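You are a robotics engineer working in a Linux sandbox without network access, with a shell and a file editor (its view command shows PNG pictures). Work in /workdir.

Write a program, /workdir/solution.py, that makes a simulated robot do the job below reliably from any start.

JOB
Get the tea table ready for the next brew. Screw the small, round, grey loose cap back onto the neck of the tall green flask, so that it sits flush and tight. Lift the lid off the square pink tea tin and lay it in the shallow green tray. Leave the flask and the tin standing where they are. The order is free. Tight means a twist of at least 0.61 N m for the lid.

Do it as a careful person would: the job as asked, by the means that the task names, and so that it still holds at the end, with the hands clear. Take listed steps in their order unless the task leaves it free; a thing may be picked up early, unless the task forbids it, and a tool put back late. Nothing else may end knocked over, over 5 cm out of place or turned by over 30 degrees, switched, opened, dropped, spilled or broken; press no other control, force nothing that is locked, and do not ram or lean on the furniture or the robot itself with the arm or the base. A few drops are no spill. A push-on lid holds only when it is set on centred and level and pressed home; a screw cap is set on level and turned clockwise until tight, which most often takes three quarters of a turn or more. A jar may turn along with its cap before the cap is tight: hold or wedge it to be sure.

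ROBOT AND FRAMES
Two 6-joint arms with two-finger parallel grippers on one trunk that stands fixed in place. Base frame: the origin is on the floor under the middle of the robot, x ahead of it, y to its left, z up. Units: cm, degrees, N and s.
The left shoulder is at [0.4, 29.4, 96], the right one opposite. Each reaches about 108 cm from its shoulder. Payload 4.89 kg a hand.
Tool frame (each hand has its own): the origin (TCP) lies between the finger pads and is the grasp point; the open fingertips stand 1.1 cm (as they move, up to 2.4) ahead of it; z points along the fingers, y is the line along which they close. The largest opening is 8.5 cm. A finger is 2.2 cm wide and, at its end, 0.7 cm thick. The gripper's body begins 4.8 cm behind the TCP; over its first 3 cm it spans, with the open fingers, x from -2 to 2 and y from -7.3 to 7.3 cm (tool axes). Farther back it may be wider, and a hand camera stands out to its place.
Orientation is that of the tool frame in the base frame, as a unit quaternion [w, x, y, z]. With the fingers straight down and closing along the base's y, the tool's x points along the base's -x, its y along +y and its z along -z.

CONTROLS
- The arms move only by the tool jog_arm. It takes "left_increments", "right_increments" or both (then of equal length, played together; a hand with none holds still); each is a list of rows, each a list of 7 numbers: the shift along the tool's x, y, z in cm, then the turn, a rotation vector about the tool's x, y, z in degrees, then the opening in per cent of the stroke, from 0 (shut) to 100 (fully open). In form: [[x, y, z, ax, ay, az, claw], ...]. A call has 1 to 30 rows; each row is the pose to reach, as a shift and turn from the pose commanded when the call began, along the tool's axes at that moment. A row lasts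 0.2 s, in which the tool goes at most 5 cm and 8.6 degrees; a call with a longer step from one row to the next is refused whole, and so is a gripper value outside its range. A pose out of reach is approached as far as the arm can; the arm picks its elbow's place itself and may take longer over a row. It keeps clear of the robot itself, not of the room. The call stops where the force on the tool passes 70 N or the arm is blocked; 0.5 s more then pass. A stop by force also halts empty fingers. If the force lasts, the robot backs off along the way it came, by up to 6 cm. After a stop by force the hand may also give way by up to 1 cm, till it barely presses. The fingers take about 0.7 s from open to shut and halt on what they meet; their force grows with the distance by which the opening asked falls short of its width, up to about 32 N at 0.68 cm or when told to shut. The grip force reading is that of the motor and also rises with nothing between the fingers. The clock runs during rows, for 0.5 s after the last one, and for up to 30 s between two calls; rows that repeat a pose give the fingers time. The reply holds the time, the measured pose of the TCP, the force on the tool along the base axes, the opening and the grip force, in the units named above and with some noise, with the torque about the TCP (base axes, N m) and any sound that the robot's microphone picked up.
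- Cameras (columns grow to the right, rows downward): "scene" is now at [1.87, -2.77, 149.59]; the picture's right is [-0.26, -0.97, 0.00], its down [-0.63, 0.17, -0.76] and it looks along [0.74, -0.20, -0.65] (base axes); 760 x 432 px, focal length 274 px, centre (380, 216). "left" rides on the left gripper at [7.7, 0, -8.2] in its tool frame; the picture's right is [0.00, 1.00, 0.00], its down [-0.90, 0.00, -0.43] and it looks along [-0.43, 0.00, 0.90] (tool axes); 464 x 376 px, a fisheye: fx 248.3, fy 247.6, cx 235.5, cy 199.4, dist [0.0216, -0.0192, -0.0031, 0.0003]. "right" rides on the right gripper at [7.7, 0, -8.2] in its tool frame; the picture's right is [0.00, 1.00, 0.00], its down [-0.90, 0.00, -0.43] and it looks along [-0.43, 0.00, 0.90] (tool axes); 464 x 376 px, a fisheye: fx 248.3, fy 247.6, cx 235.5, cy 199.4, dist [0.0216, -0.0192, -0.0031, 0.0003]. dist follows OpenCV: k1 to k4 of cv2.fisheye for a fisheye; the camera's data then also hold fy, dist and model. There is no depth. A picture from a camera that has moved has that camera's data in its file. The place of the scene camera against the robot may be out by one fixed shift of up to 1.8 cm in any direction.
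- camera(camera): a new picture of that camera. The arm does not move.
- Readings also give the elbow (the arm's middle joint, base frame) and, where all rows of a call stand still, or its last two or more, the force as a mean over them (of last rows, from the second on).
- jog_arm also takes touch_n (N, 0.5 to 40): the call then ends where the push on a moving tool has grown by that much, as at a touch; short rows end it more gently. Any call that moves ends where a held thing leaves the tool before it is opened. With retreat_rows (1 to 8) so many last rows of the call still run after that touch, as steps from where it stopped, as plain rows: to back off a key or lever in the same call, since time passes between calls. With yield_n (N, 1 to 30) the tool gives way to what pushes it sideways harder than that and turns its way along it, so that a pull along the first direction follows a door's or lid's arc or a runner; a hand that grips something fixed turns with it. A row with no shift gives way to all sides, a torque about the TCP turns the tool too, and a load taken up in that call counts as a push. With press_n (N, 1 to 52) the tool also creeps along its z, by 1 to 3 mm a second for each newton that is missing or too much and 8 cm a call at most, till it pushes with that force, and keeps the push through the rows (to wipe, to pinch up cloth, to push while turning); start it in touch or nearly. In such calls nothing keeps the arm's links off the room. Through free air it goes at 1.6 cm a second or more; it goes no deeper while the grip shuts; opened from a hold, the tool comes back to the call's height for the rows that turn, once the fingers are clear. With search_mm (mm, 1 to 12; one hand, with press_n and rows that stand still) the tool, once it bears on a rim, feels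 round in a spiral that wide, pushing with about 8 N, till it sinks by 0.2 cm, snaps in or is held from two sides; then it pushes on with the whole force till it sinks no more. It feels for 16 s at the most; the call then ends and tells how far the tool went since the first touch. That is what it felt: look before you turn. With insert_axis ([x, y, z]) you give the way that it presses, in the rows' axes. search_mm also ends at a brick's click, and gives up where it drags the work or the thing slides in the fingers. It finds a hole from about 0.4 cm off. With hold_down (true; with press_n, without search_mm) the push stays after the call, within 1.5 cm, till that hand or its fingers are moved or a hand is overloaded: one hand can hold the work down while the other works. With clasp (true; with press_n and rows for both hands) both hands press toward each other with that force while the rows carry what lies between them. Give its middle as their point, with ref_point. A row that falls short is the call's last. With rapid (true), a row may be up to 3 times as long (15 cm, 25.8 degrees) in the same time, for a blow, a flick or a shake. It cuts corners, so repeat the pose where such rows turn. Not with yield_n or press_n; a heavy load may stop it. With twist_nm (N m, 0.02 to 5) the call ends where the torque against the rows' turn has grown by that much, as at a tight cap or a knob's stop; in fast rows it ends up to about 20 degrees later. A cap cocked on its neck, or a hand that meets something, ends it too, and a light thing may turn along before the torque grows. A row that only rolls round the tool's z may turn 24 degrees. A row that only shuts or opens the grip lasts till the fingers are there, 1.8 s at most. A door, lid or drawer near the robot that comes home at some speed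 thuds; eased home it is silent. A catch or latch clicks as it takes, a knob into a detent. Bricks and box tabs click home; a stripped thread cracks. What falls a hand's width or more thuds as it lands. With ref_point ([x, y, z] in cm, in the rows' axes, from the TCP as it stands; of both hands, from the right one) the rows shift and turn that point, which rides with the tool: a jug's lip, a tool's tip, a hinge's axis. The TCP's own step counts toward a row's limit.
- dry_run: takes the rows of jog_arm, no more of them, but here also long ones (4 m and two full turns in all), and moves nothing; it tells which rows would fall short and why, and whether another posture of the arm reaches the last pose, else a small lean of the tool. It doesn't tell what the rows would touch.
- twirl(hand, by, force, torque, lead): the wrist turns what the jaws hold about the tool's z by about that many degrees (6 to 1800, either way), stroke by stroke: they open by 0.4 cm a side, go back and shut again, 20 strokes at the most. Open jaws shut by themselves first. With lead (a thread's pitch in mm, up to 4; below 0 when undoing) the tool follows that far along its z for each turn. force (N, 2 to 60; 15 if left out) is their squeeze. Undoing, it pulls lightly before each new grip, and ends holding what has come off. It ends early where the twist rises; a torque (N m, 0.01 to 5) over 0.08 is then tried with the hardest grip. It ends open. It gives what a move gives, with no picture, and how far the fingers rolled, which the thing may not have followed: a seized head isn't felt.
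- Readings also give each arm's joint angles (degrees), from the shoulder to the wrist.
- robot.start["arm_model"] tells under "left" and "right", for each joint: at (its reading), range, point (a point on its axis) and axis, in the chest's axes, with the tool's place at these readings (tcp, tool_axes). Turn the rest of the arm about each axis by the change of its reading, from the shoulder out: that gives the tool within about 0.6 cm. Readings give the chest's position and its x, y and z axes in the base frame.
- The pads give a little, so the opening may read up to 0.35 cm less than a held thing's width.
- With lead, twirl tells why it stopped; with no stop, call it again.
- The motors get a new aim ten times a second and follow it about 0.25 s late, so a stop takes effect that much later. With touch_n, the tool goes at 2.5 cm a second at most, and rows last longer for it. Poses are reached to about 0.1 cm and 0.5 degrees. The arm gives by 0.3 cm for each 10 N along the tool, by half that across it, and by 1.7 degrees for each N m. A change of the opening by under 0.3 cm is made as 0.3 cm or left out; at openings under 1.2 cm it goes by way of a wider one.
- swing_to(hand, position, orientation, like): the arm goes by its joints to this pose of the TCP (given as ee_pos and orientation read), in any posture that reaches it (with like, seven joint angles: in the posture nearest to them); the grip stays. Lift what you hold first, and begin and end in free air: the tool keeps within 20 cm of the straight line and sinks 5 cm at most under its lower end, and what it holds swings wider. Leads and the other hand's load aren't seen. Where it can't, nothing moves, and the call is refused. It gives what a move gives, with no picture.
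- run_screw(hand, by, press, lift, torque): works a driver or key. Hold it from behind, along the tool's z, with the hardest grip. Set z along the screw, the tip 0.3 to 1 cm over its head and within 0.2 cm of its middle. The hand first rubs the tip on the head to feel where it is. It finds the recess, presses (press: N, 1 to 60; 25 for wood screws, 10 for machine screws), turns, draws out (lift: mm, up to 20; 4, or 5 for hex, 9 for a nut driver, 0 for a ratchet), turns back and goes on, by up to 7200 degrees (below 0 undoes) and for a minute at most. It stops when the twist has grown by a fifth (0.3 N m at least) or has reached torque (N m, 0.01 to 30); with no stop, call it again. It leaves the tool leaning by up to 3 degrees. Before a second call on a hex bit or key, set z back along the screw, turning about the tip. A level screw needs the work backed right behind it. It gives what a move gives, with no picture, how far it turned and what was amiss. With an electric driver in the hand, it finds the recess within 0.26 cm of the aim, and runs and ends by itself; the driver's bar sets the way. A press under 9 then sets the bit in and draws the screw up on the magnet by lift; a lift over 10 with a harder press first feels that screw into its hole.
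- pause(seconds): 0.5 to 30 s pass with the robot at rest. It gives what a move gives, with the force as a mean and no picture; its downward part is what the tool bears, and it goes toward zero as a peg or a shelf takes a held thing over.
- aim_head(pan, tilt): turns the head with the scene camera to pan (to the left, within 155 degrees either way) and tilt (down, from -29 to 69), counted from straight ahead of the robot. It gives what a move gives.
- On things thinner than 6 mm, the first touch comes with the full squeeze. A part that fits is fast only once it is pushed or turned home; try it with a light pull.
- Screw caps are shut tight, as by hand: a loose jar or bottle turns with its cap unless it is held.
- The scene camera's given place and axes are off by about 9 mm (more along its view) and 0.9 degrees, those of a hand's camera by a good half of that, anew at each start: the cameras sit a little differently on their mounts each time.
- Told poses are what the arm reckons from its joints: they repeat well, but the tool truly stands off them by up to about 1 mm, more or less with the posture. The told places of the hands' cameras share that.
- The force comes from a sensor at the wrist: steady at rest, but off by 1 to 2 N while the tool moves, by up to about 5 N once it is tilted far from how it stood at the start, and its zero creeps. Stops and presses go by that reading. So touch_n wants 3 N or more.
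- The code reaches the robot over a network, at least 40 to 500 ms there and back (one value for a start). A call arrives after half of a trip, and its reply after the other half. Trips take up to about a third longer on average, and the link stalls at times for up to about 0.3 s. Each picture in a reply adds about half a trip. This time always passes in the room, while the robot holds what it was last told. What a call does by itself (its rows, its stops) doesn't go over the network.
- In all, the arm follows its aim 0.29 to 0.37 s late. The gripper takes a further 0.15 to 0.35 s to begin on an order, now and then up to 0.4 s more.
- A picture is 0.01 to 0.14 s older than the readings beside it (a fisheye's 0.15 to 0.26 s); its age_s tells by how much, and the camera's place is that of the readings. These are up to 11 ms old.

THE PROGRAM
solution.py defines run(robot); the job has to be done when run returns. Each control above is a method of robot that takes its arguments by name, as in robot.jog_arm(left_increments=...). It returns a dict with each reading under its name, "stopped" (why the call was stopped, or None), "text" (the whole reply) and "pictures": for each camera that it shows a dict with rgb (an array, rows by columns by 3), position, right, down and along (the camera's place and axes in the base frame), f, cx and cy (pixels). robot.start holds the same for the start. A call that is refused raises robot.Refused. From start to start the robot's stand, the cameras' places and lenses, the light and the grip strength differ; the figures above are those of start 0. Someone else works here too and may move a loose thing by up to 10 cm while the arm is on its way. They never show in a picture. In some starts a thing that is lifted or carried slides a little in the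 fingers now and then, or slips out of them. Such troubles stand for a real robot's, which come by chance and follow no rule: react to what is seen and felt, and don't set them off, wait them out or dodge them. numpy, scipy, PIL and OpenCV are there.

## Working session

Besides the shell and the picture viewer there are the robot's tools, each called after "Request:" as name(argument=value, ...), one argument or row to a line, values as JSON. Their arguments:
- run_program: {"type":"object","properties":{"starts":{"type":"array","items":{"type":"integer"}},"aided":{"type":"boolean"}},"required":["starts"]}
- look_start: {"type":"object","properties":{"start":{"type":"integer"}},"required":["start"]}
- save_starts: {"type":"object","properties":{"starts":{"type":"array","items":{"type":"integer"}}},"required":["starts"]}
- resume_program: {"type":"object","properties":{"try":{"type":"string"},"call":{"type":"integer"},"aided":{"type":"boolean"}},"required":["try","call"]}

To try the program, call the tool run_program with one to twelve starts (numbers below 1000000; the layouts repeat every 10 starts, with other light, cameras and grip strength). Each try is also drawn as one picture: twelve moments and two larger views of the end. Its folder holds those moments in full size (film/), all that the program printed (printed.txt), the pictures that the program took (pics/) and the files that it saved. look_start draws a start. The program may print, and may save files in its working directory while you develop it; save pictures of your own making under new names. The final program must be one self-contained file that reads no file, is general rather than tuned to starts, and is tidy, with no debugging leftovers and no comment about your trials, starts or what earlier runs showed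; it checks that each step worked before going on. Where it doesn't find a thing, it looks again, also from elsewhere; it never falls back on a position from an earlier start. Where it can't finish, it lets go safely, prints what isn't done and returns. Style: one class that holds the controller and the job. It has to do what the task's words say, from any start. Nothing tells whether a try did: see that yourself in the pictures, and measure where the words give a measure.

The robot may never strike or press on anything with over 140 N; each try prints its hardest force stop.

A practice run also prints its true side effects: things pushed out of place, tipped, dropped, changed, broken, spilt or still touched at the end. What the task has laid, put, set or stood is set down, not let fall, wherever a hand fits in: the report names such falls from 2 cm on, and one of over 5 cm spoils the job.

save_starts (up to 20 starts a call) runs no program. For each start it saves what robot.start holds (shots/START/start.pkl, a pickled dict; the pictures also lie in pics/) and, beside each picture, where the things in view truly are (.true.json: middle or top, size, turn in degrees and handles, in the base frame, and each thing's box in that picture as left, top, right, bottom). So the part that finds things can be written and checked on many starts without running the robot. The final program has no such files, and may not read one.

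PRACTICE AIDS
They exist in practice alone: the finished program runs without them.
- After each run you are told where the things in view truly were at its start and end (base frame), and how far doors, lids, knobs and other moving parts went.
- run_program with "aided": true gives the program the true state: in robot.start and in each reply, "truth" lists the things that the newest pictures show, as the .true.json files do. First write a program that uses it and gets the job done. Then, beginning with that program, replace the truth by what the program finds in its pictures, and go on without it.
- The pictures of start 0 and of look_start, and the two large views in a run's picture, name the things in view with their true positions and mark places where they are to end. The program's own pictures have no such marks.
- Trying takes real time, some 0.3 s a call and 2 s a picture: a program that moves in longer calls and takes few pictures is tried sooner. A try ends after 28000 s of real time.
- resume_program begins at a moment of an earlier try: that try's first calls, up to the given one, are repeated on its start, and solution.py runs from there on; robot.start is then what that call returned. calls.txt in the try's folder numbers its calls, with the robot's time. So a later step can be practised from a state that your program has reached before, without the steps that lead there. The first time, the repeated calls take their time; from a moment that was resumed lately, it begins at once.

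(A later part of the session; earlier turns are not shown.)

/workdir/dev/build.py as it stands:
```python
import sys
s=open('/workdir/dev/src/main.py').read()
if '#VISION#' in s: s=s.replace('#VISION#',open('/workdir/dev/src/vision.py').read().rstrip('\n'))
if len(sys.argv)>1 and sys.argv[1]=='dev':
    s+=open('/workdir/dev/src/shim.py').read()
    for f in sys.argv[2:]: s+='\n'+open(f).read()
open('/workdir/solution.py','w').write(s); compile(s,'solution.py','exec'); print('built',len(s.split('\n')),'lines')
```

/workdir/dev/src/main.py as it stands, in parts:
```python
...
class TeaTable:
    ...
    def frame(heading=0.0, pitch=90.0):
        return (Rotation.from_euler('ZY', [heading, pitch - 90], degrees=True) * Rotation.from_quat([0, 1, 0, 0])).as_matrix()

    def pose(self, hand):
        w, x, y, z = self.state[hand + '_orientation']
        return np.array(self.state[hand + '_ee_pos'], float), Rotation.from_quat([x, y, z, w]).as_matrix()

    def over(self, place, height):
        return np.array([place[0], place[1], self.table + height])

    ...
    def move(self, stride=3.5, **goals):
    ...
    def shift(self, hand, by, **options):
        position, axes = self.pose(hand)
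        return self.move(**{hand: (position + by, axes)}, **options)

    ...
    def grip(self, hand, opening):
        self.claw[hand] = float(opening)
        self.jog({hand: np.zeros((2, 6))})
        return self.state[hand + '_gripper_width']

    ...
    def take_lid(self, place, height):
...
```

Request:
run_program(
  starts=[4,8,5,9,11,12,14,15],
  aided=true,
)

```text
start 4: the program ran to its end; ended at 37 s after 23 calls; force stops 0; side effects: tea flask/cap is still touched; picture: runs/014_start4/film.png
truly, at the start (base frame, cm): tea flask middle [70.0, -10.0, 92.9], turned 0.0 degrees; tea tin middle [72.0, 10.0, 85.6], turned 0.0 degrees
truly, at the end (base frame, cm): tea flask middle [70.0, -10.0, 92.9], turned 0.0 degrees; tea tin middle [72.0, 10.0, 85.6], turned 0.0 degrees; lid middle [75.2, -25.0, 89.5], turned 0.0 degrees; first aid drawer middle [67.0, -9.5, 66.8], slid to 0.0 (shut 0.0, open 31.2); mug middle [95.0, 2.0, 84.7], turned 20.0 degrees; lid middle [72.0, 10.0, 90.7], turned 0.0 degrees
truly, parts that move: first aid drawer slides from 0 (shut) to 312 (open) mm: 0 at the start, 0 to 0 on the way, 0 at the end
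[-0.05 -0.13 32.1 ] 0.0 0 8.51 3.7; [0.05 0.04 7.1 ] 0.0 0 8.51 6.9; [0.03 0.07 1.59] 0.0 0 5.72 11.7; [0.11 0.04 1.6 ] -1.0 1 5.72 14.9; [-0.04  0.   -1.53] 0.0 1 5.6 17.9; [ 0.01  0.03 -1.51] 0.0 0 5.6 21.0; [-0.04  0.03 -1.51] 0.0 0 5.6 24.1; [ 0.01 -0.   -1.5 ] 0.0 0 5.6 27.2; [-0.02  0.06 -1.59] 0.0 0 5.6 30.2; [ 0.02  0.06 -1.59] 1.0 0 5.6 33.3; [-0.11  0.04 -1.52] 0.0 0 5.6 36.5;

start 8: the program ran to its end; ended at 29 s after 23 calls; force stops 0; side effects: tea flask/cap is still touched; picture: runs/014_start8/film.png
truly, at the start (base frame, cm): tea flask middle [75.0, -10.0, 92.9], turned 0.0 degrees; tea tin middle [77.0, 10.0, 85.6], turned 0.0 degrees; lid middle [77.0, 10.0, 90.7], turned 0.0 degrees
truly, at the end (base frame, cm): tea flask middle [75.0, -10.0, 92.9], turned 0.0 degrees; tea tin middle [77.0, 10.0, 85.6], turned 0.0 degrees; lid middle [80.0, -25.1, 90.0], turned 0.0 degrees; first aid drawer middle [72.0, -9.5, 66.8], slid to 0.0 (shut 0.0, open 31.2); mug middle [100.0, 2.0, 84.7], turned 20.0 degrees; lid middle [77.0, 10.0, 90.7], turned 0.0 degrees
truly, parts that move: first aid drawer slides from 0 (shut) to 312 (open) mm: 0 at the start, 0 to 0 on the way, 0 at the end
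[-0.11 -0.11 32.06] 0.0 0 8.52 3.7; [0.06 0.07 7.16] 0.0 0 8.52 6.2; [0.03 0.03 1.55] 0.0 0 5.72 9.8; [ 0.12 -0.05  1.49] 0.0 0 5.72 12.4; [0.   0.   0.63] 0.0 0 5.72 14.8; [ 0.14 -0.02  0.3 ] 0.0 0 5.72 17.1; [ 0.02 -0.02 -0.1 ] 0.0 0 5.68 19.5; [ 0.04 -0.   -0.67] 0.0 0 5.68 21.8; [ 0.07  0.03 -0.78] 0.0 0 5.68 24.2; [ 0.05  0.01 -1.1 ] 0.0 0 5.68 26.5; [-0.01  0.04 -1.99] 0.0 0 5.6 28.9;

start 5: the program ran to its end; ended at 34 s after 23 calls; force stops 0; side effects: tea flask/cap is still touched; picture: runs/014_start5/film.png
truly, at the start (base frame, cm): tea flask middle [75.0, -10.0, 92.9], turned 0.0 degrees; tea tin middle [77.0, 10.0, 85.6], turned 0.0 degrees; lid middle [77.0, 10.0, 90.7], turned 0.0 degrees
truly, at the end (base frame, cm): tea flask middle [75.0, -10.0, 92.9], turned 0.0 degrees; tea tin middle [77.0, 10.0, 85.6], turned 0.0 degrees; lid middle [80.1, -24.9, 90.0], turned 0.0 degrees; first aid drawer middle [72.0, -9.5, 66.8], slid to 0.0 (shut 0.0, open 31.2); mug middle [100.0, 2.0, 84.7], turned 20.0 degrees; lid middle [77.0, 10.0, 90.7], turned 0.0 degrees
truly, parts that move: first aid drawer slides from 0 (shut) to 312 (open) mm: 0 at the start, 0 to 0 on the way, 0 at the end
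[-3.000e-02  0.000e+00  3.206e+01] 0.0 0 8.53 3.0; [0.04 0.   7.11] 0.0 0 8.53 6.1; [-0.03  0.01  1.58] 0.0 0 5.71 10.4; [-0.01 -0.01 -1.94] 0.0 2 5.71 13.4; [-0.08  0.02 -1.99] 0.0 2 5.67 16.3; [-0.06  0.03 -1.99] 0.0 2 5.67 19.1; [-0.06  0.08 -1.98] 0.0 2 5.67 21.9; [-0.04  0.07 -2.  ] 0.0 2 5.67 24.9; [-0.02  0.02 -1.97] 0.0 2 5.67 27.8; [-0.06  0.1  -1.95] 0.0 2 5.67 30.6; [-0.09  0.1  -1.95] 0.0 2 5.67 33.4;

start 9: the program ran to its end; ended at 31 s after 23 calls; force stops 0; side effects: tea flask/cap is still touched; picture: runs/014_start9/film.png
truly, at the start (base frame, cm): tea flask middle [75.0, -15.0, 92.9], turned 0.0 degrees; tea tin middle [77.0, 5.0, 85.6], turned 0.0 degrees
truly, at the end (base frame, cm): tea flask middle [75.0, -15.0, 92.9], turned 0.0 degrees; tea tin middle [77.0, 5.0, 85.6], turned 0.0 degrees; lid middle [80.0, -30.0, 89.0], turned 0.0 degrees; first aid drawer middle [72.0, -14.5, 66.8], slid to 0.0 (shut 0.0, open 31.2); mug middle [100.0, -3.0, 84.7], turned 20.0 degrees; lid middle [77.0, 5.0, 90.7], turned 0.0 degrees
truly, parts that move: first aid drawer slides from 0 (shut) to 312 (open) mm: 0 at the start, 0 to 0 on the way, 0 at the end
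[-8.000e-02  2.000e-02  3.207e+01] 0.0 0 8.52 2.9; [ 0.11 -0.05  7.13] 0.0 0 8.52 5.8; [0.01 0.03 1.64] 0.0 0 5.72 9.8; [0.   0.04 1.02] 0.0 0 5.72 12.6; [-0.02  0.09  0.71] 0.0 0 5.72 15.2; [-0.04  0.08 -0.01] 0.0 0 5.68 17.8; [0.06 0.08 0.01] 0.0 0 5.68 20.4; [ 0.02  0.08 -0.01] 0.0 0 5.68 23.1; [ 0.04  0.07 -0.51] 0.0 0 5.68 25.7; [ 0.04  0.03 -0.48] 0.0 0 5.68 28.3; [ 0.06  0.05 -0.9 ] 0.0 0 5.68 30.9;

start 11: the program ran to its end; ended at 32 s after 23 calls; force stops 0; side effects: tea flask/cap is still touched; picture: runs/014_start11/film.png
truly, at the start (base frame, cm): tea flask middle [70.0, -10.0, 92.9], turned 0.0 degrees; tea tin middle [72.0, 10.0, 85.6], turned 0.0 degrees; lid middle [72.0, 10.0, 90.7], turned 0.0 degrees
truly, at the end (base frame, cm): tea flask middle [70.0, -10.0, 92.9], turned 0.0 degrees; tea tin middle [72.0, 10.0, 85.6], turned 0.0 degrees; lid middle [75.1, -24.9, 87.6], turned 0.0 degrees; first aid drawer middle [67.0, -9.5, 66.8], slid to 0.0 (shut 0.0, open 31.2); mug middle [95.0, 2.0, 84.7], turned 20.0 degrees; lid middle [72.0, 10.0, 90.7], turned 0.0 degrees
truly, parts that move: first aid drawer slides from 0 (shut) to 312 (open) mm: 0 at the start, 0 to 0 on the way, 0 at the end
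[-0.04 -0.04 32.08] 0.0 0 8.51 2.9; [0.04 0.05 7.07] 0.0 0 8.51 5.8; [-0.06  0.06  1.59] 0.0 0 5.72 9.7; [-0.07  0.03  1.62] 0.0 0 5.72 12.5; [-0.03  0.03  1.58] 0.0 0 5.72 15.2; [-0.13  0.05  1.62] 0.0 0 5.72 17.9; [0.   0.05 1.57] 0.0 0 5.72 20.6; [-0.06  0.05  0.91] 0.0 0 5.72 23.3; [-0.04  0.04  0.53] 0.0 0 5.72 26.0; [-0.09  0.07  0.46] 0.0 0 5.72 28.6; [-0.04  0.07  0.45] 0.0 0 5.72 31.3;

start 12: the program ran to its end; ended at 37 s after 23 calls; force stops 0; side effects: tea flask/cap is still touched; picture: runs/014_start12/film.png
truly, at the start (base frame, cm): tea flask middle [75.0, -10.0, 92.9], turned 0.0 degrees; tea tin middle [77.0, 10.0, 85.6], turned 0.0 degrees
truly, at the end (base frame, cm): tea flask middle [75.0, -10.0, 92.9], turned 0.0 degrees; tea tin middle [77.0, 10.0, 85.6], turned 0.0 degrees; lid middle [80.2, -25.0, 89.8], turned 0.0 degrees; first aid drawer middle [72.0, -9.5, 66.8], slid to 0.0 (shut 0.0, open 31.2); mug middle [100.0, 2.0, 84.7], turned 20.0 degrees; lid middle [77.0, 10.0, 90.7], turned 0.0 degrees
truly, parts that move: first aid drawer slides from 0 (shut) to 312 (open) mm: 0 at the start, 0 to 0 on the way, 0 at the end
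[-3.000e-02  2.000e-02  3.205e+01] 0.0 0 8.5 3.5; [0.   0.01 7.08] 0.0 0 8.5 6.9; [-0.02 -0.01  1.6 ] 0.0 0 5.71 11.5; [-0.08  0.    1.58] 0.0 0 5.71 14.8; [-0.06  0.01 -1.41] 0.0 0 5.6 17.8; [-0.06  0.02 -1.72] 0.0 1 5.6 20.9; [-0.09 -0.06 -1.77] 0.0 0 5.6 23.9; [-0.07 -0.07 -1.7 ] 0.0 1 5.6 26.9; [-0.08  0.   -1.7 ] 0.0 0 5.6 30.0; [-0.09 -0.07 -1.75] 0.0 1 5.6 33.0; [-0.15 -0.05 -1.75] 0.0 0 5.6 36.1;

start 14: the program ran to its end; ended at 32 s after 23 calls; force stops 0; side effects: tea flask/cap is still touched; picture: runs/014_start14/film.png
truly, at the start (base frame, cm): tea flask middle [70.0, -10.0, 92.9], turned 0.0 degrees; tea tin middle [72.0, 10.0, 85.6], turned 0.0 degrees; lid middle [72.0, 10.0, 90.7], turned 0.0 degrees
truly, at the end (base frame, cm): tea flask middle [70.0, -10.0, 92.9], turned 0.0 degrees; tea tin middle [72.0, 10.0, 85.6], turned 0.0 degrees; lid middle [75.0, -24.9, 86.4], turned 0.0 degrees; first aid drawer middle [67.0, -9.5, 66.8], slid to 0.0 (shut 0.0, open 31.2); mug middle [95.0, 2.0, 84.7], turned 20.0 degrees; lid middle [72.0, 10.0, 90.7], turned 0.0 degrees
truly, parts that move: first aid drawer slides from 0 (shut) to 312 (open) mm: 0 at the start, 0 to 0 on the way, 0 at the end
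[-1.000e-02 -1.400e-01  3.215e+01] 0.0 0 8.51 3.7; [-0.05  0.11  7.02] 0.0 0 8.51 6.5; [0.02 0.1  1.58] 0.0 0 5.72 10.4; [0.02 0.12 1.58] 0.0 0 5.72 13.4; [0.07 0.1  1.6 ] -1.0 1 5.72 16.0; [0.02 0.13 1.59] 0.0 0 5.72 18.6; [0.02 0.11 1.56] 0.0 0 5.72 21.1; [0.02 0.04 1.59] -1.0 1 5.72 23.7; [0.03 0.11 1.57] 0.0 0 5.72 26.3; [0.   0.09 1.59] 0.0 0 5.72 28.9; [0.06 0.08 1.6 ] 0.0 0 5.72 31.5;

start 15: the program ran to its end; ended at 35 s after 23 calls; force stops 0; side effects: tea flask/cap is still touched; picture: runs/014_start15/film.png
truly, at the start (base frame, cm): tea flask middle [75.0, -10.0, 92.9], turned 0.0 degrees; tea tin middle [77.0, 10.0, 85.6], turned 0.0 degrees
truly, at the end (base frame, cm): tea flask middle [75.0, -10.0, 92.9], turned 0.0 degrees; tea tin middle [77.0, 10.0, 85.6], turned 0.0 degrees; lid middle [80.0, -25.0, 86.5], turned 0.0 degrees; first aid drawer middle [72.0, -9.5, 66.8], slid to 0.0 (shut 0.0, open 31.2); mug middle [100.0, 2.0, 84.7], turned 20.0 degrees; lid middle [77.0, 10.0, 90.7], turned 0.0 degrees
truly, parts that move: first aid drawer slides from 0 (shut) to 312 (open) mm: 0 at the start, 0 to 0 on the way, 0 at the end
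[-7.000e-02 -1.000e-02  3.202e+01] 0.0 0 8.53 3.8; [0.08 0.01 7.23] 0.0 0 8.53 6.8; [-0.02  0.05  1.49] 0.0 0 5.72 11.2; [-0.08  0.    1.51] 0.0 0 5.72 14.2; [-0.06  0.    1.5 ] 0.0 0 5.72 17.1; [ 0.02 -0.01  1.46] 0.0 0 5.72 19.9; [0.   0.   1.45] 0.0 0 5.72 22.8; [-0.04 -0.01  1.5 ] 0.0 0 5.72 25.6; [-0.07  0.    1.46] 0.0 0 5.72 28.5; [-0.08 -0.01  1.56] 0.0 0 5.72 31.3; [0.03 0.03 1.49] 0.0 0 5.72 34.1;
```

```bash
cd /workdir && cat > dev/x2.py <<'EOF'
DEPTH=10.0
def experiment(s):
    np.set_printoptions(suppress=True)
    th=s.robot.start['truth']; s.table=80.
    F=np.array([t for t in th if t['name']=='tea flask'][0]['centre'][:2]); T=np.r_[F+[2,20],0]; Y=F+[-2,37]
    def lid():
        t=[t for t in s.robot.camera(camera='left')['truth'] if t['name']=='lid' and t['size'][0]>7]
        p,R=s.pose('left')
        if t: print(np.round(R.T@(np.array(t[0]['centre'])-p),1),t[0]['tilt'],s.state['left_gripper_width'],end='; ')
        return t[0] if t else None
    axes=s.frame(0,33); ahead=np.array([1.,0,0]); hold=s.over(T,5.7)-1.8*ahead
    s.move(left=(s.over(T,30),s.frame()),right=([52,-22,112],axes))
    s.move(left=(s.over(T,14),s.frame()),right=([52,-22,102],axes))
    s.take_lid(T,11.4); s.grip('left',100); s.move(left=(s.over(s.pose('left')[0],DEPTH),s.frame()),stride=.3,touch_n=4); s.grip('left',0)
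    s.move(right=(hold-20*ahead+[0,0,12],axes)); s.move(right=(hold-9*ahead,axes)); s.move(right=(hold,axes),touch_n=6); s.grip('right',0); lid()
    try:
        s.shift('left',[0,0,1.5],stride=.25); s.shift('left',[0,0,3.5],stride=1); lid(); s.grip('right',100)
        for k in range(7):
            s.move(left=(s.over(Y if k%2==0 else Y+[10,-8],15),s.frame(-90 if k%2==0 else 0))); lid()
    except RuntimeError as e:
        print(e,s.pose('left')[0]); s.robot.pause(seconds=2); print(lid())
EOF
python dev/build.py dev dev/x2.py
```

```text
built 516 lines
```

Request:
run_program(
  starts=[4,8,5,9,11,12],
  aided=true,
)

```text
start 4: the program ran to its end; ended at 69 s after 31 calls; force stops 0; side effects: tea tin/cap is still touched; picture: runs/015_start4/film.png
truly, at the start (base frame, cm): tea flask middle [70.0, -10.0, 92.9], turned 0.0 degrees; tea tin middle [72.0, 10.0, 85.6], turned 0.0 degrees
truly, at the end (base frame, cm): tea flask middle [70.0, -10.0, 92.9], turned 0.0 degrees; tea tin middle [72.0, 10.0, 85.6], turned 0.0 degrees; lid middle [68.0, 27.0, 94.9], turned -90.0 degrees; kit tray middle [68.0, 27.0, 81.5], turned 0.0 degrees; mug middle [95.0, 2.0, 84.7], turned 20.0 degrees; mug middle [98.0, 15.0, 84.7], turned -20.0 degrees; first aid drawer middle [67.0, -9.5, 66.8], slid to 0.0 (shut 0.0, open 31.2); mug middle [96.0, 28.0, 84.7], turned -60.0 degrees; kettle switch middle [73.3, 56.3, 83.8], turned to 0.0 degrees (shut 0.0, open 14.0); tea drawer middle [67.0, 49.5, 66.8], slid to 0.0 (shut 0.0, open 31.2); kettle middle [83.0, 58.7, 91.4], turned -90.0 degrees; kettle lid middle [83.1, 61.5, 101.5], turned to -0.0 degrees (shut 0.0, open 82.0); kettle base middle [83.0, 61.8, 81.1], turned -90.0 degrees
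truly, parts that move: first aid drawer slides from 0 (shut) to 312 (open) mm: 0 at the start, 0 to 0 on the way, 0 at the end; tea drawer slides from 0 (shut) to 312 (open) mm: 0 at the start, 0 to 0 on the way, 0 at the end; kettle switch turns from 0 (shut) to 14 (open) degrees: 0 at the start, 0 to 0 on the way, 0 at the end; kettle lid turns from 0 (shut) to 82 (open) degrees: -0 at the start, -0 to -0 on the way, -0 at the end
[-0.   0.  -0.6] 0 8.12; [-0.1  0.  -0.7] 0 8.12; [-0.  -0.   0.1] 0 8.15; [-0.1  0.1  0. ] 0 8.15; [-0.   0.   0.1] 0 8.15; [-0.1  0.1  0. ] 0 8.15; [-0.   0.   0.1] 0 8.15; [0.  0.1 0. ] 0 8.15; [0.  0.1 0.1] 0 8.15;

start 8: the program ran to its end; ended at 60 s after 33 calls; force stops 0; side effects: tea tin/cap is still touched; picture: runs/015_start8/film.png
truly, at the start (base frame, cm): tea flask middle [75.0, -10.0, 92.9], turned 0.0 degrees; tea tin middle [77.0, 10.0, 85.6], turned 0.0 degrees; lid middle [77.0, 10.0, 90.7], turned 0.0 degrees
truly, at the end (base frame, cm): tea flask middle [75.0, -10.0, 92.9], turned 0.0 degrees; tea tin middle [77.0, 10.0, 85.6], turned 0.0 degrees; lid middle [73.1, 27.1, 94.9], turned -90.0 degrees; kit tray middle [73.0, 27.0, 81.5], turned 0.0 degrees; mug middle [100.0, 2.0, 84.7], turned 20.0 degrees; mug middle [103.0, 15.0, 84.7], turned -20.0 degrees; first aid drawer middle [72.0, -9.5, 66.8], slid to 0.0 (shut 0.0, open 31.2); mug middle [101.0, 28.0, 84.7], turned -60.0 degrees; kettle switch middle [78.3, 56.3, 83.8], turned to 0.0 degrees (shut 0.0, open 14.0); lid middle [80.0, -25.0, 80.9], turned 0.0 degrees; tea drawer middle [72.0, 49.5, 66.8], slid to 0.0 (shut 0.0, open 31.2); kettle middle [88.0, 58.7, 91.4], turned -90.0 degrees; kettle lid middle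 [88.1, 61.5, 101.5], turned to -0.0 degrees (shut 0.0, open 82.0); kettle base middle [88.0, 61.8, 81.1], turned -90.0 degrees
truly, parts that move: first aid drawer slides from 0 (shut) to 312 (open) mm: 0 at the start, 0 to 0 on the way, 0 at the end; tea drawer slides from 0 (shut) to 312 (open) mm: 0 at the start, 0 to 0 on the way, 0 at the end; kettle switch turns from 0 (shut) to 14 (open) degrees: 0 at the start, 0 to 0 on the way, 0 at the end; kettle lid turns from 0 (shut) to 82 (open) degrees: -0 at the start, -0 to -0 on the way, -0 at the end
[ 0.   0.  -0.7] 0 8.12; [ 0.1  0.  -0.7] 0 8.12; [ 0.1  0.  -0.7] 0 8.12; [-0.  -0.  -0.7] 0 8.12; [ 0.1 -0.   0. ] 0 8.16; [ 0.1  0.1 -0. ] 0 8.16; [ 0.  -0.   0.1] 0 8.16; [0.  0.1 0.1] 0 8.16; [0. 0. 0.] 0 8.16;

start 5: the program ran to its end; ended at 64 s after 31 calls; force stops 0; side effects: tea tin/cap is still touched; picture: runs/015_start5/film.png
truly, at the start (base frame, cm): tea flask middle [75.0, -10.0, 92.9], turned 0.0 degrees; tea tin middle [77.0, 10.0, 85.6], turned 0.0 degrees; lid middle [77.0, 10.0, 90.7], turned 0.0 degrees
truly, at the end (base frame, cm): tea flask middle [75.0, -10.0, 92.9], turned 0.0 degrees; tea tin middle [77.0, 10.1, 85.6], turned 0.0 degrees; lid middle [73.0, 26.9, 94.9], turned -90.0 degrees; kit tray middle [73.0, 27.0, 81.5], turned 0.0 degrees; mug middle [100.0, 2.0, 84.7], turned 20.0 degrees; mug middle [103.0, 15.0, 84.7], turned -20.0 degrees; first aid drawer middle [72.0, -9.5, 66.8], slid to 0.0 (shut 0.0, open 31.2); mug middle [101.0, 28.0, 84.7], turned -60.0 degrees; kettle switch middle [78.3, 56.3, 83.8], turned to 0.0 degrees (shut 0.0, open 14.0); lid middle [80.0, -25.0, 80.9], turned 0.0 degrees; tea drawer middle [72.0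, 49.5, 66.8], slid to 0.0 (shut 0.0, open 31.2); kettle middle [88.0, 58.7, 91.4], turned -90.0 degrees; kettle lid middle [88.1, 61.5, 101.5], turned to -0.0 degrees (shut 0.0, open 82.0); kettle base middle [88.0, 61.8, 81.1], turned -90.0 degrees
truly, parts that move: first aid drawer slides from 0 (shut) to 312 (open) mm: 0 at the start, 0 to 0 on the way, 0 at the end; tea drawer slides from 0 (shut) to 312 (open) mm: 0 at the start, 0 to 0 on the way, 0 at the end; kettle switch turns from 0 (shut) to 14 (open) degrees: 0 at the start, 0 to 0 on the way, 0 at the end; kettle lid turns from 0 (shut) to 82 (open) degrees: -0 at the start, -0 to -0 on the way, -0 at the end
[-0.1  0.1 -0.7] 0 8.13; [-0.   0.  -0.7] 0 8.13; [-0.  -0.   0.1] 0 8.17; [-0.   0.1  0. ] 1 8.17; [ 0. -0.  0.] 0 8.17; [-0.1 -0.   0. ] 0 8.17; [-0.1 -0.  -0. ] 0 8.17; [-0.1  0.   0. ] 0 8.17; [-0.1 -0.   0.1] 0 8.17;

start 9: the program ran to its end; ended at 63 s after 33 calls; force stops 0; side effects: tea tin/cap is still touched; picture: runs/015_start9/film.png
truly, at the start (base frame, cm): tea flask middle [75.0, -15.0, 92.9], turned 0.0 degrees; tea tin middle [77.0, 5.0, 85.6], turned 0.0 degrees
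truly, at the end (base frame, cm): tea flask middle [75.0, -15.0, 92.9], turned 0.0 degrees; tea tin middle [77.0, 5.0, 85.6], turned 0.0 degrees; lid middle [73.1, 22.0, 95.0], turned -90.0 degrees; kit tray middle [73.0, 22.0, 81.5], turned 0.0 degrees; mug middle [100.0, -3.0, 84.7], turned 20.0 degrees; mug middle [103.0, 10.0, 84.7], turned -20.0 degrees; first aid drawer middle [72.0, -14.5, 66.8], slid to 0.0 (shut 0.0, open 31.2); mug middle [101.0, 23.0, 84.7], turned -60.0 degrees; kettle switch middle [78.3, 51.3, 83.8], turned to 0.0 degrees (shut 0.0, open 14.0); tea drawer middle [72.0, 44.5, 66.8], slid to 0.0 (shut 0.0, open 31.2); kettle middle [88.0, 53.7, 91.4], turned -90.0 degrees; kettle lid middle [88.1, 56.5, 101.5], turned to -0.0 degrees (shut 0.0, open 82.0); kettle base middle [88.0, 56.8, 81.1], turned -90.0 degrees
truly, parts that move: first aid drawer slides from 0 (shut) to 312 (open) mm: 0 at the start, 0 to 0 on the way, 0 at the end; tea drawer slides from 0 (shut) to 312 (open) mm: 0 at the start, 0 to 0 on the way, 0 at the end; kettle switch turns from 0 (shut) to 14 (open) degrees: 0 at the start, 0 to 0 on the way, 0 at the end; kettle lid turns from 0 (shut) to 82 (open) degrees: -0 at the start, -0 to -0 on the way, -0 at the end
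[-0.   0.  -0.7] 0 8.12; [-0.   0.  -0.6] 0 8.12; [ 0.   0.1 -0.7] 0 8.12; [-0.   0.1 -0.8] 0 8.12; [0.1 0.1 0. ] 0 8.16; [0. 0. 0.] 0 8.16; [0. 0. 0.] 1 8.16; [0. 0. 0.] 0 8.16; [ 0.1  0.  -0. ] 0 8.16;

start 11: the program ran to its end; ended at 64 s after 33 calls; force stops 0; side effects: tea tin/cap is still touched; picture: runs/015_start11/film.png
truly, at the start (base frame, cm): tea flask middle [70.0, -10.0, 92.9], turned 0.0 degrees; tea tin middle [72.0, 10.0, 85.6], turned 0.0 degrees; lid middle [72.0, 10.0, 90.7], turned 0.0 degrees
truly, at the end (base frame, cm): tea flask middle [70.0, -10.0, 92.9], turned 0.0 degrees; tea tin middle [72.0, 10.0, 85.6], turned 0.0 degrees; lid middle [68.0, 27.0, 95.0], turned -90.0 degrees; kit tray middle [68.0, 27.0, 81.5], turned 0.0 degrees; mug middle [95.0, 2.0, 84.7], turned 20.0 degrees; first aid drawer middle [67.0, -9.5, 66.8], slid to 0.0 (shut 0.0, open 31.2); mug middle [98.0, 15.0, 84.7], turned -20.0 degrees; mug middle [96.0, 28.0, 84.7], turned -60.0 degrees; kettle switch middle [73.3, 56.3, 83.8], turned to 0.0 degrees (shut 0.0, open 14.0); lid middle [75.0, -25.0, 80.9], turned 0.0 degrees; tea drawer middle [67.0, 49.5, 66.8], slid to 0.0 (shut 0.0, open 31.2); kettle middle [83.0, 58.7, 91.4], turned -90.0 degrees; kettle lid middle [83.1, 61.5, 101.5], turned to -0.0 degrees (shut 0.0, open 82.0); kettle base middle [83.0, 61.8, 81.1], turned -90.0 degrees
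truly, parts that move: first aid drawer slides from 0 (shut) to 312 (open) mm: 0 at the start, 0 to 0 on the way, 0 at the end; tea drawer slides from 0 (shut) to 312 (open) mm: 0 at the start, 0 to 0 on the way, 0 at the end; kettle switch turns from 0 (shut) to 14 (open) degrees: 0 at the start, 0 to 0 on the way, 0 at the end; kettle lid turns from 0 (shut) to 82 (open) degrees: -0 at the start, -0 to -0 on the way, -0 at the end
[-0.   0.  -0.6] 0 8.12; [-0.   0.  -0.6] 0 8.12; [-0.   0.  -0.6] 0 8.12; [ 0.  -0.  -0.7] 0 8.12; [ 0.   0.1 -0.6] 0 8.12; [-0.   0.  -0.6] 0 8.12; [ 0.   0.  -0.6] 0 8.12; [ 0.   0.1 -0.1] 0 8.16; [ 0.   0.1 -0.1] 0 8.16;

start 12: the program ran to its end; ended at 68 s after 31 calls; force stops 0; side effects: tea tin/cap is still touched; picture: runs/015_start12/film.png
truly, at the start (base frame, cm): tea flask middle [75.0, -10.0, 92.9], turned 0.0 degrees; tea tin middle [77.0, 10.0, 85.6], turned 0.0 degrees
truly, at the end (base frame, cm): tea flask middle [75.0, -10.0, 92.9], turned 0.0 degrees; tea tin middle [77.0, 10.0, 85.6], turned 0.0 degrees; lid middle [72.9, 27.0, 94.9], turned -90.0 degrees; kit tray middle [73.0, 27.0, 81.5], turned 0.0 degrees; mug middle [100.0, 2.0, 84.7], turned 20.0 degrees; first aid drawer middle [72.0, -9.5, 66.8], slid to 0.0 (shut 0.0, open 31.2); mug middle [103.0, 15.0, 84.7], turned -20.0 degrees; mug middle [101.0, 28.0, 84.7], turned -60.0 degrees; kettle switch middle [78.3, 56.3, 83.8], turned to 0.0 degrees (shut 0.0, open 14.0); lid middle [80.0, -25.0, 80.9], turned 0.0 degrees; tea drawer middle [72.0, 49.5, 66.8], slid to 0.0 (shut 0.0, open 31.2); kettle middle [88.0, 58.7, 91.4], turned -90.0 degrees; kettle lid middle [88.1, 61.5, 101.5], turned to -0.0 degrees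 (shut 0.0, open 82.0); kettle base middle [88.0, 61.8, 81.1], turned -90.0 degrees
truly, parts that move: first aid drawer slides from 0 (shut) to 312 (open) mm: 0 at the start, 0 to 0 on the way, 0 at the end; tea drawer slides from 0 (shut) to 312 (open) mm: 0 at the start, 0 to 0 on the way, 0 at the end; kettle switch turns from 0 (shut) to 14 (open) degrees: 0 at the start, 0 to 0 on the way, 0 at the end; kettle lid turns from 0 (shut) to 82 (open) degrees: -0 at the start, -0 to -0 on the way, -0 at the end
[ 0.  -0.  -0.7] 0 8.12; [ 0.  -0.  -0.8] 0 8.12; [-0.   0.  -0.8] 0 8.12; [ 0.1  0.  -0.7] 0 8.12; [ 0.   0.1 -0.7] 0 8.12; [ 0. -0. -0.] 0 8.15; [ 0.   0.1 -0. ] 0 8.15; [ 0. -0. -0.] 0 8.15; [ 0. -0.  0.] 0 8.15;
```

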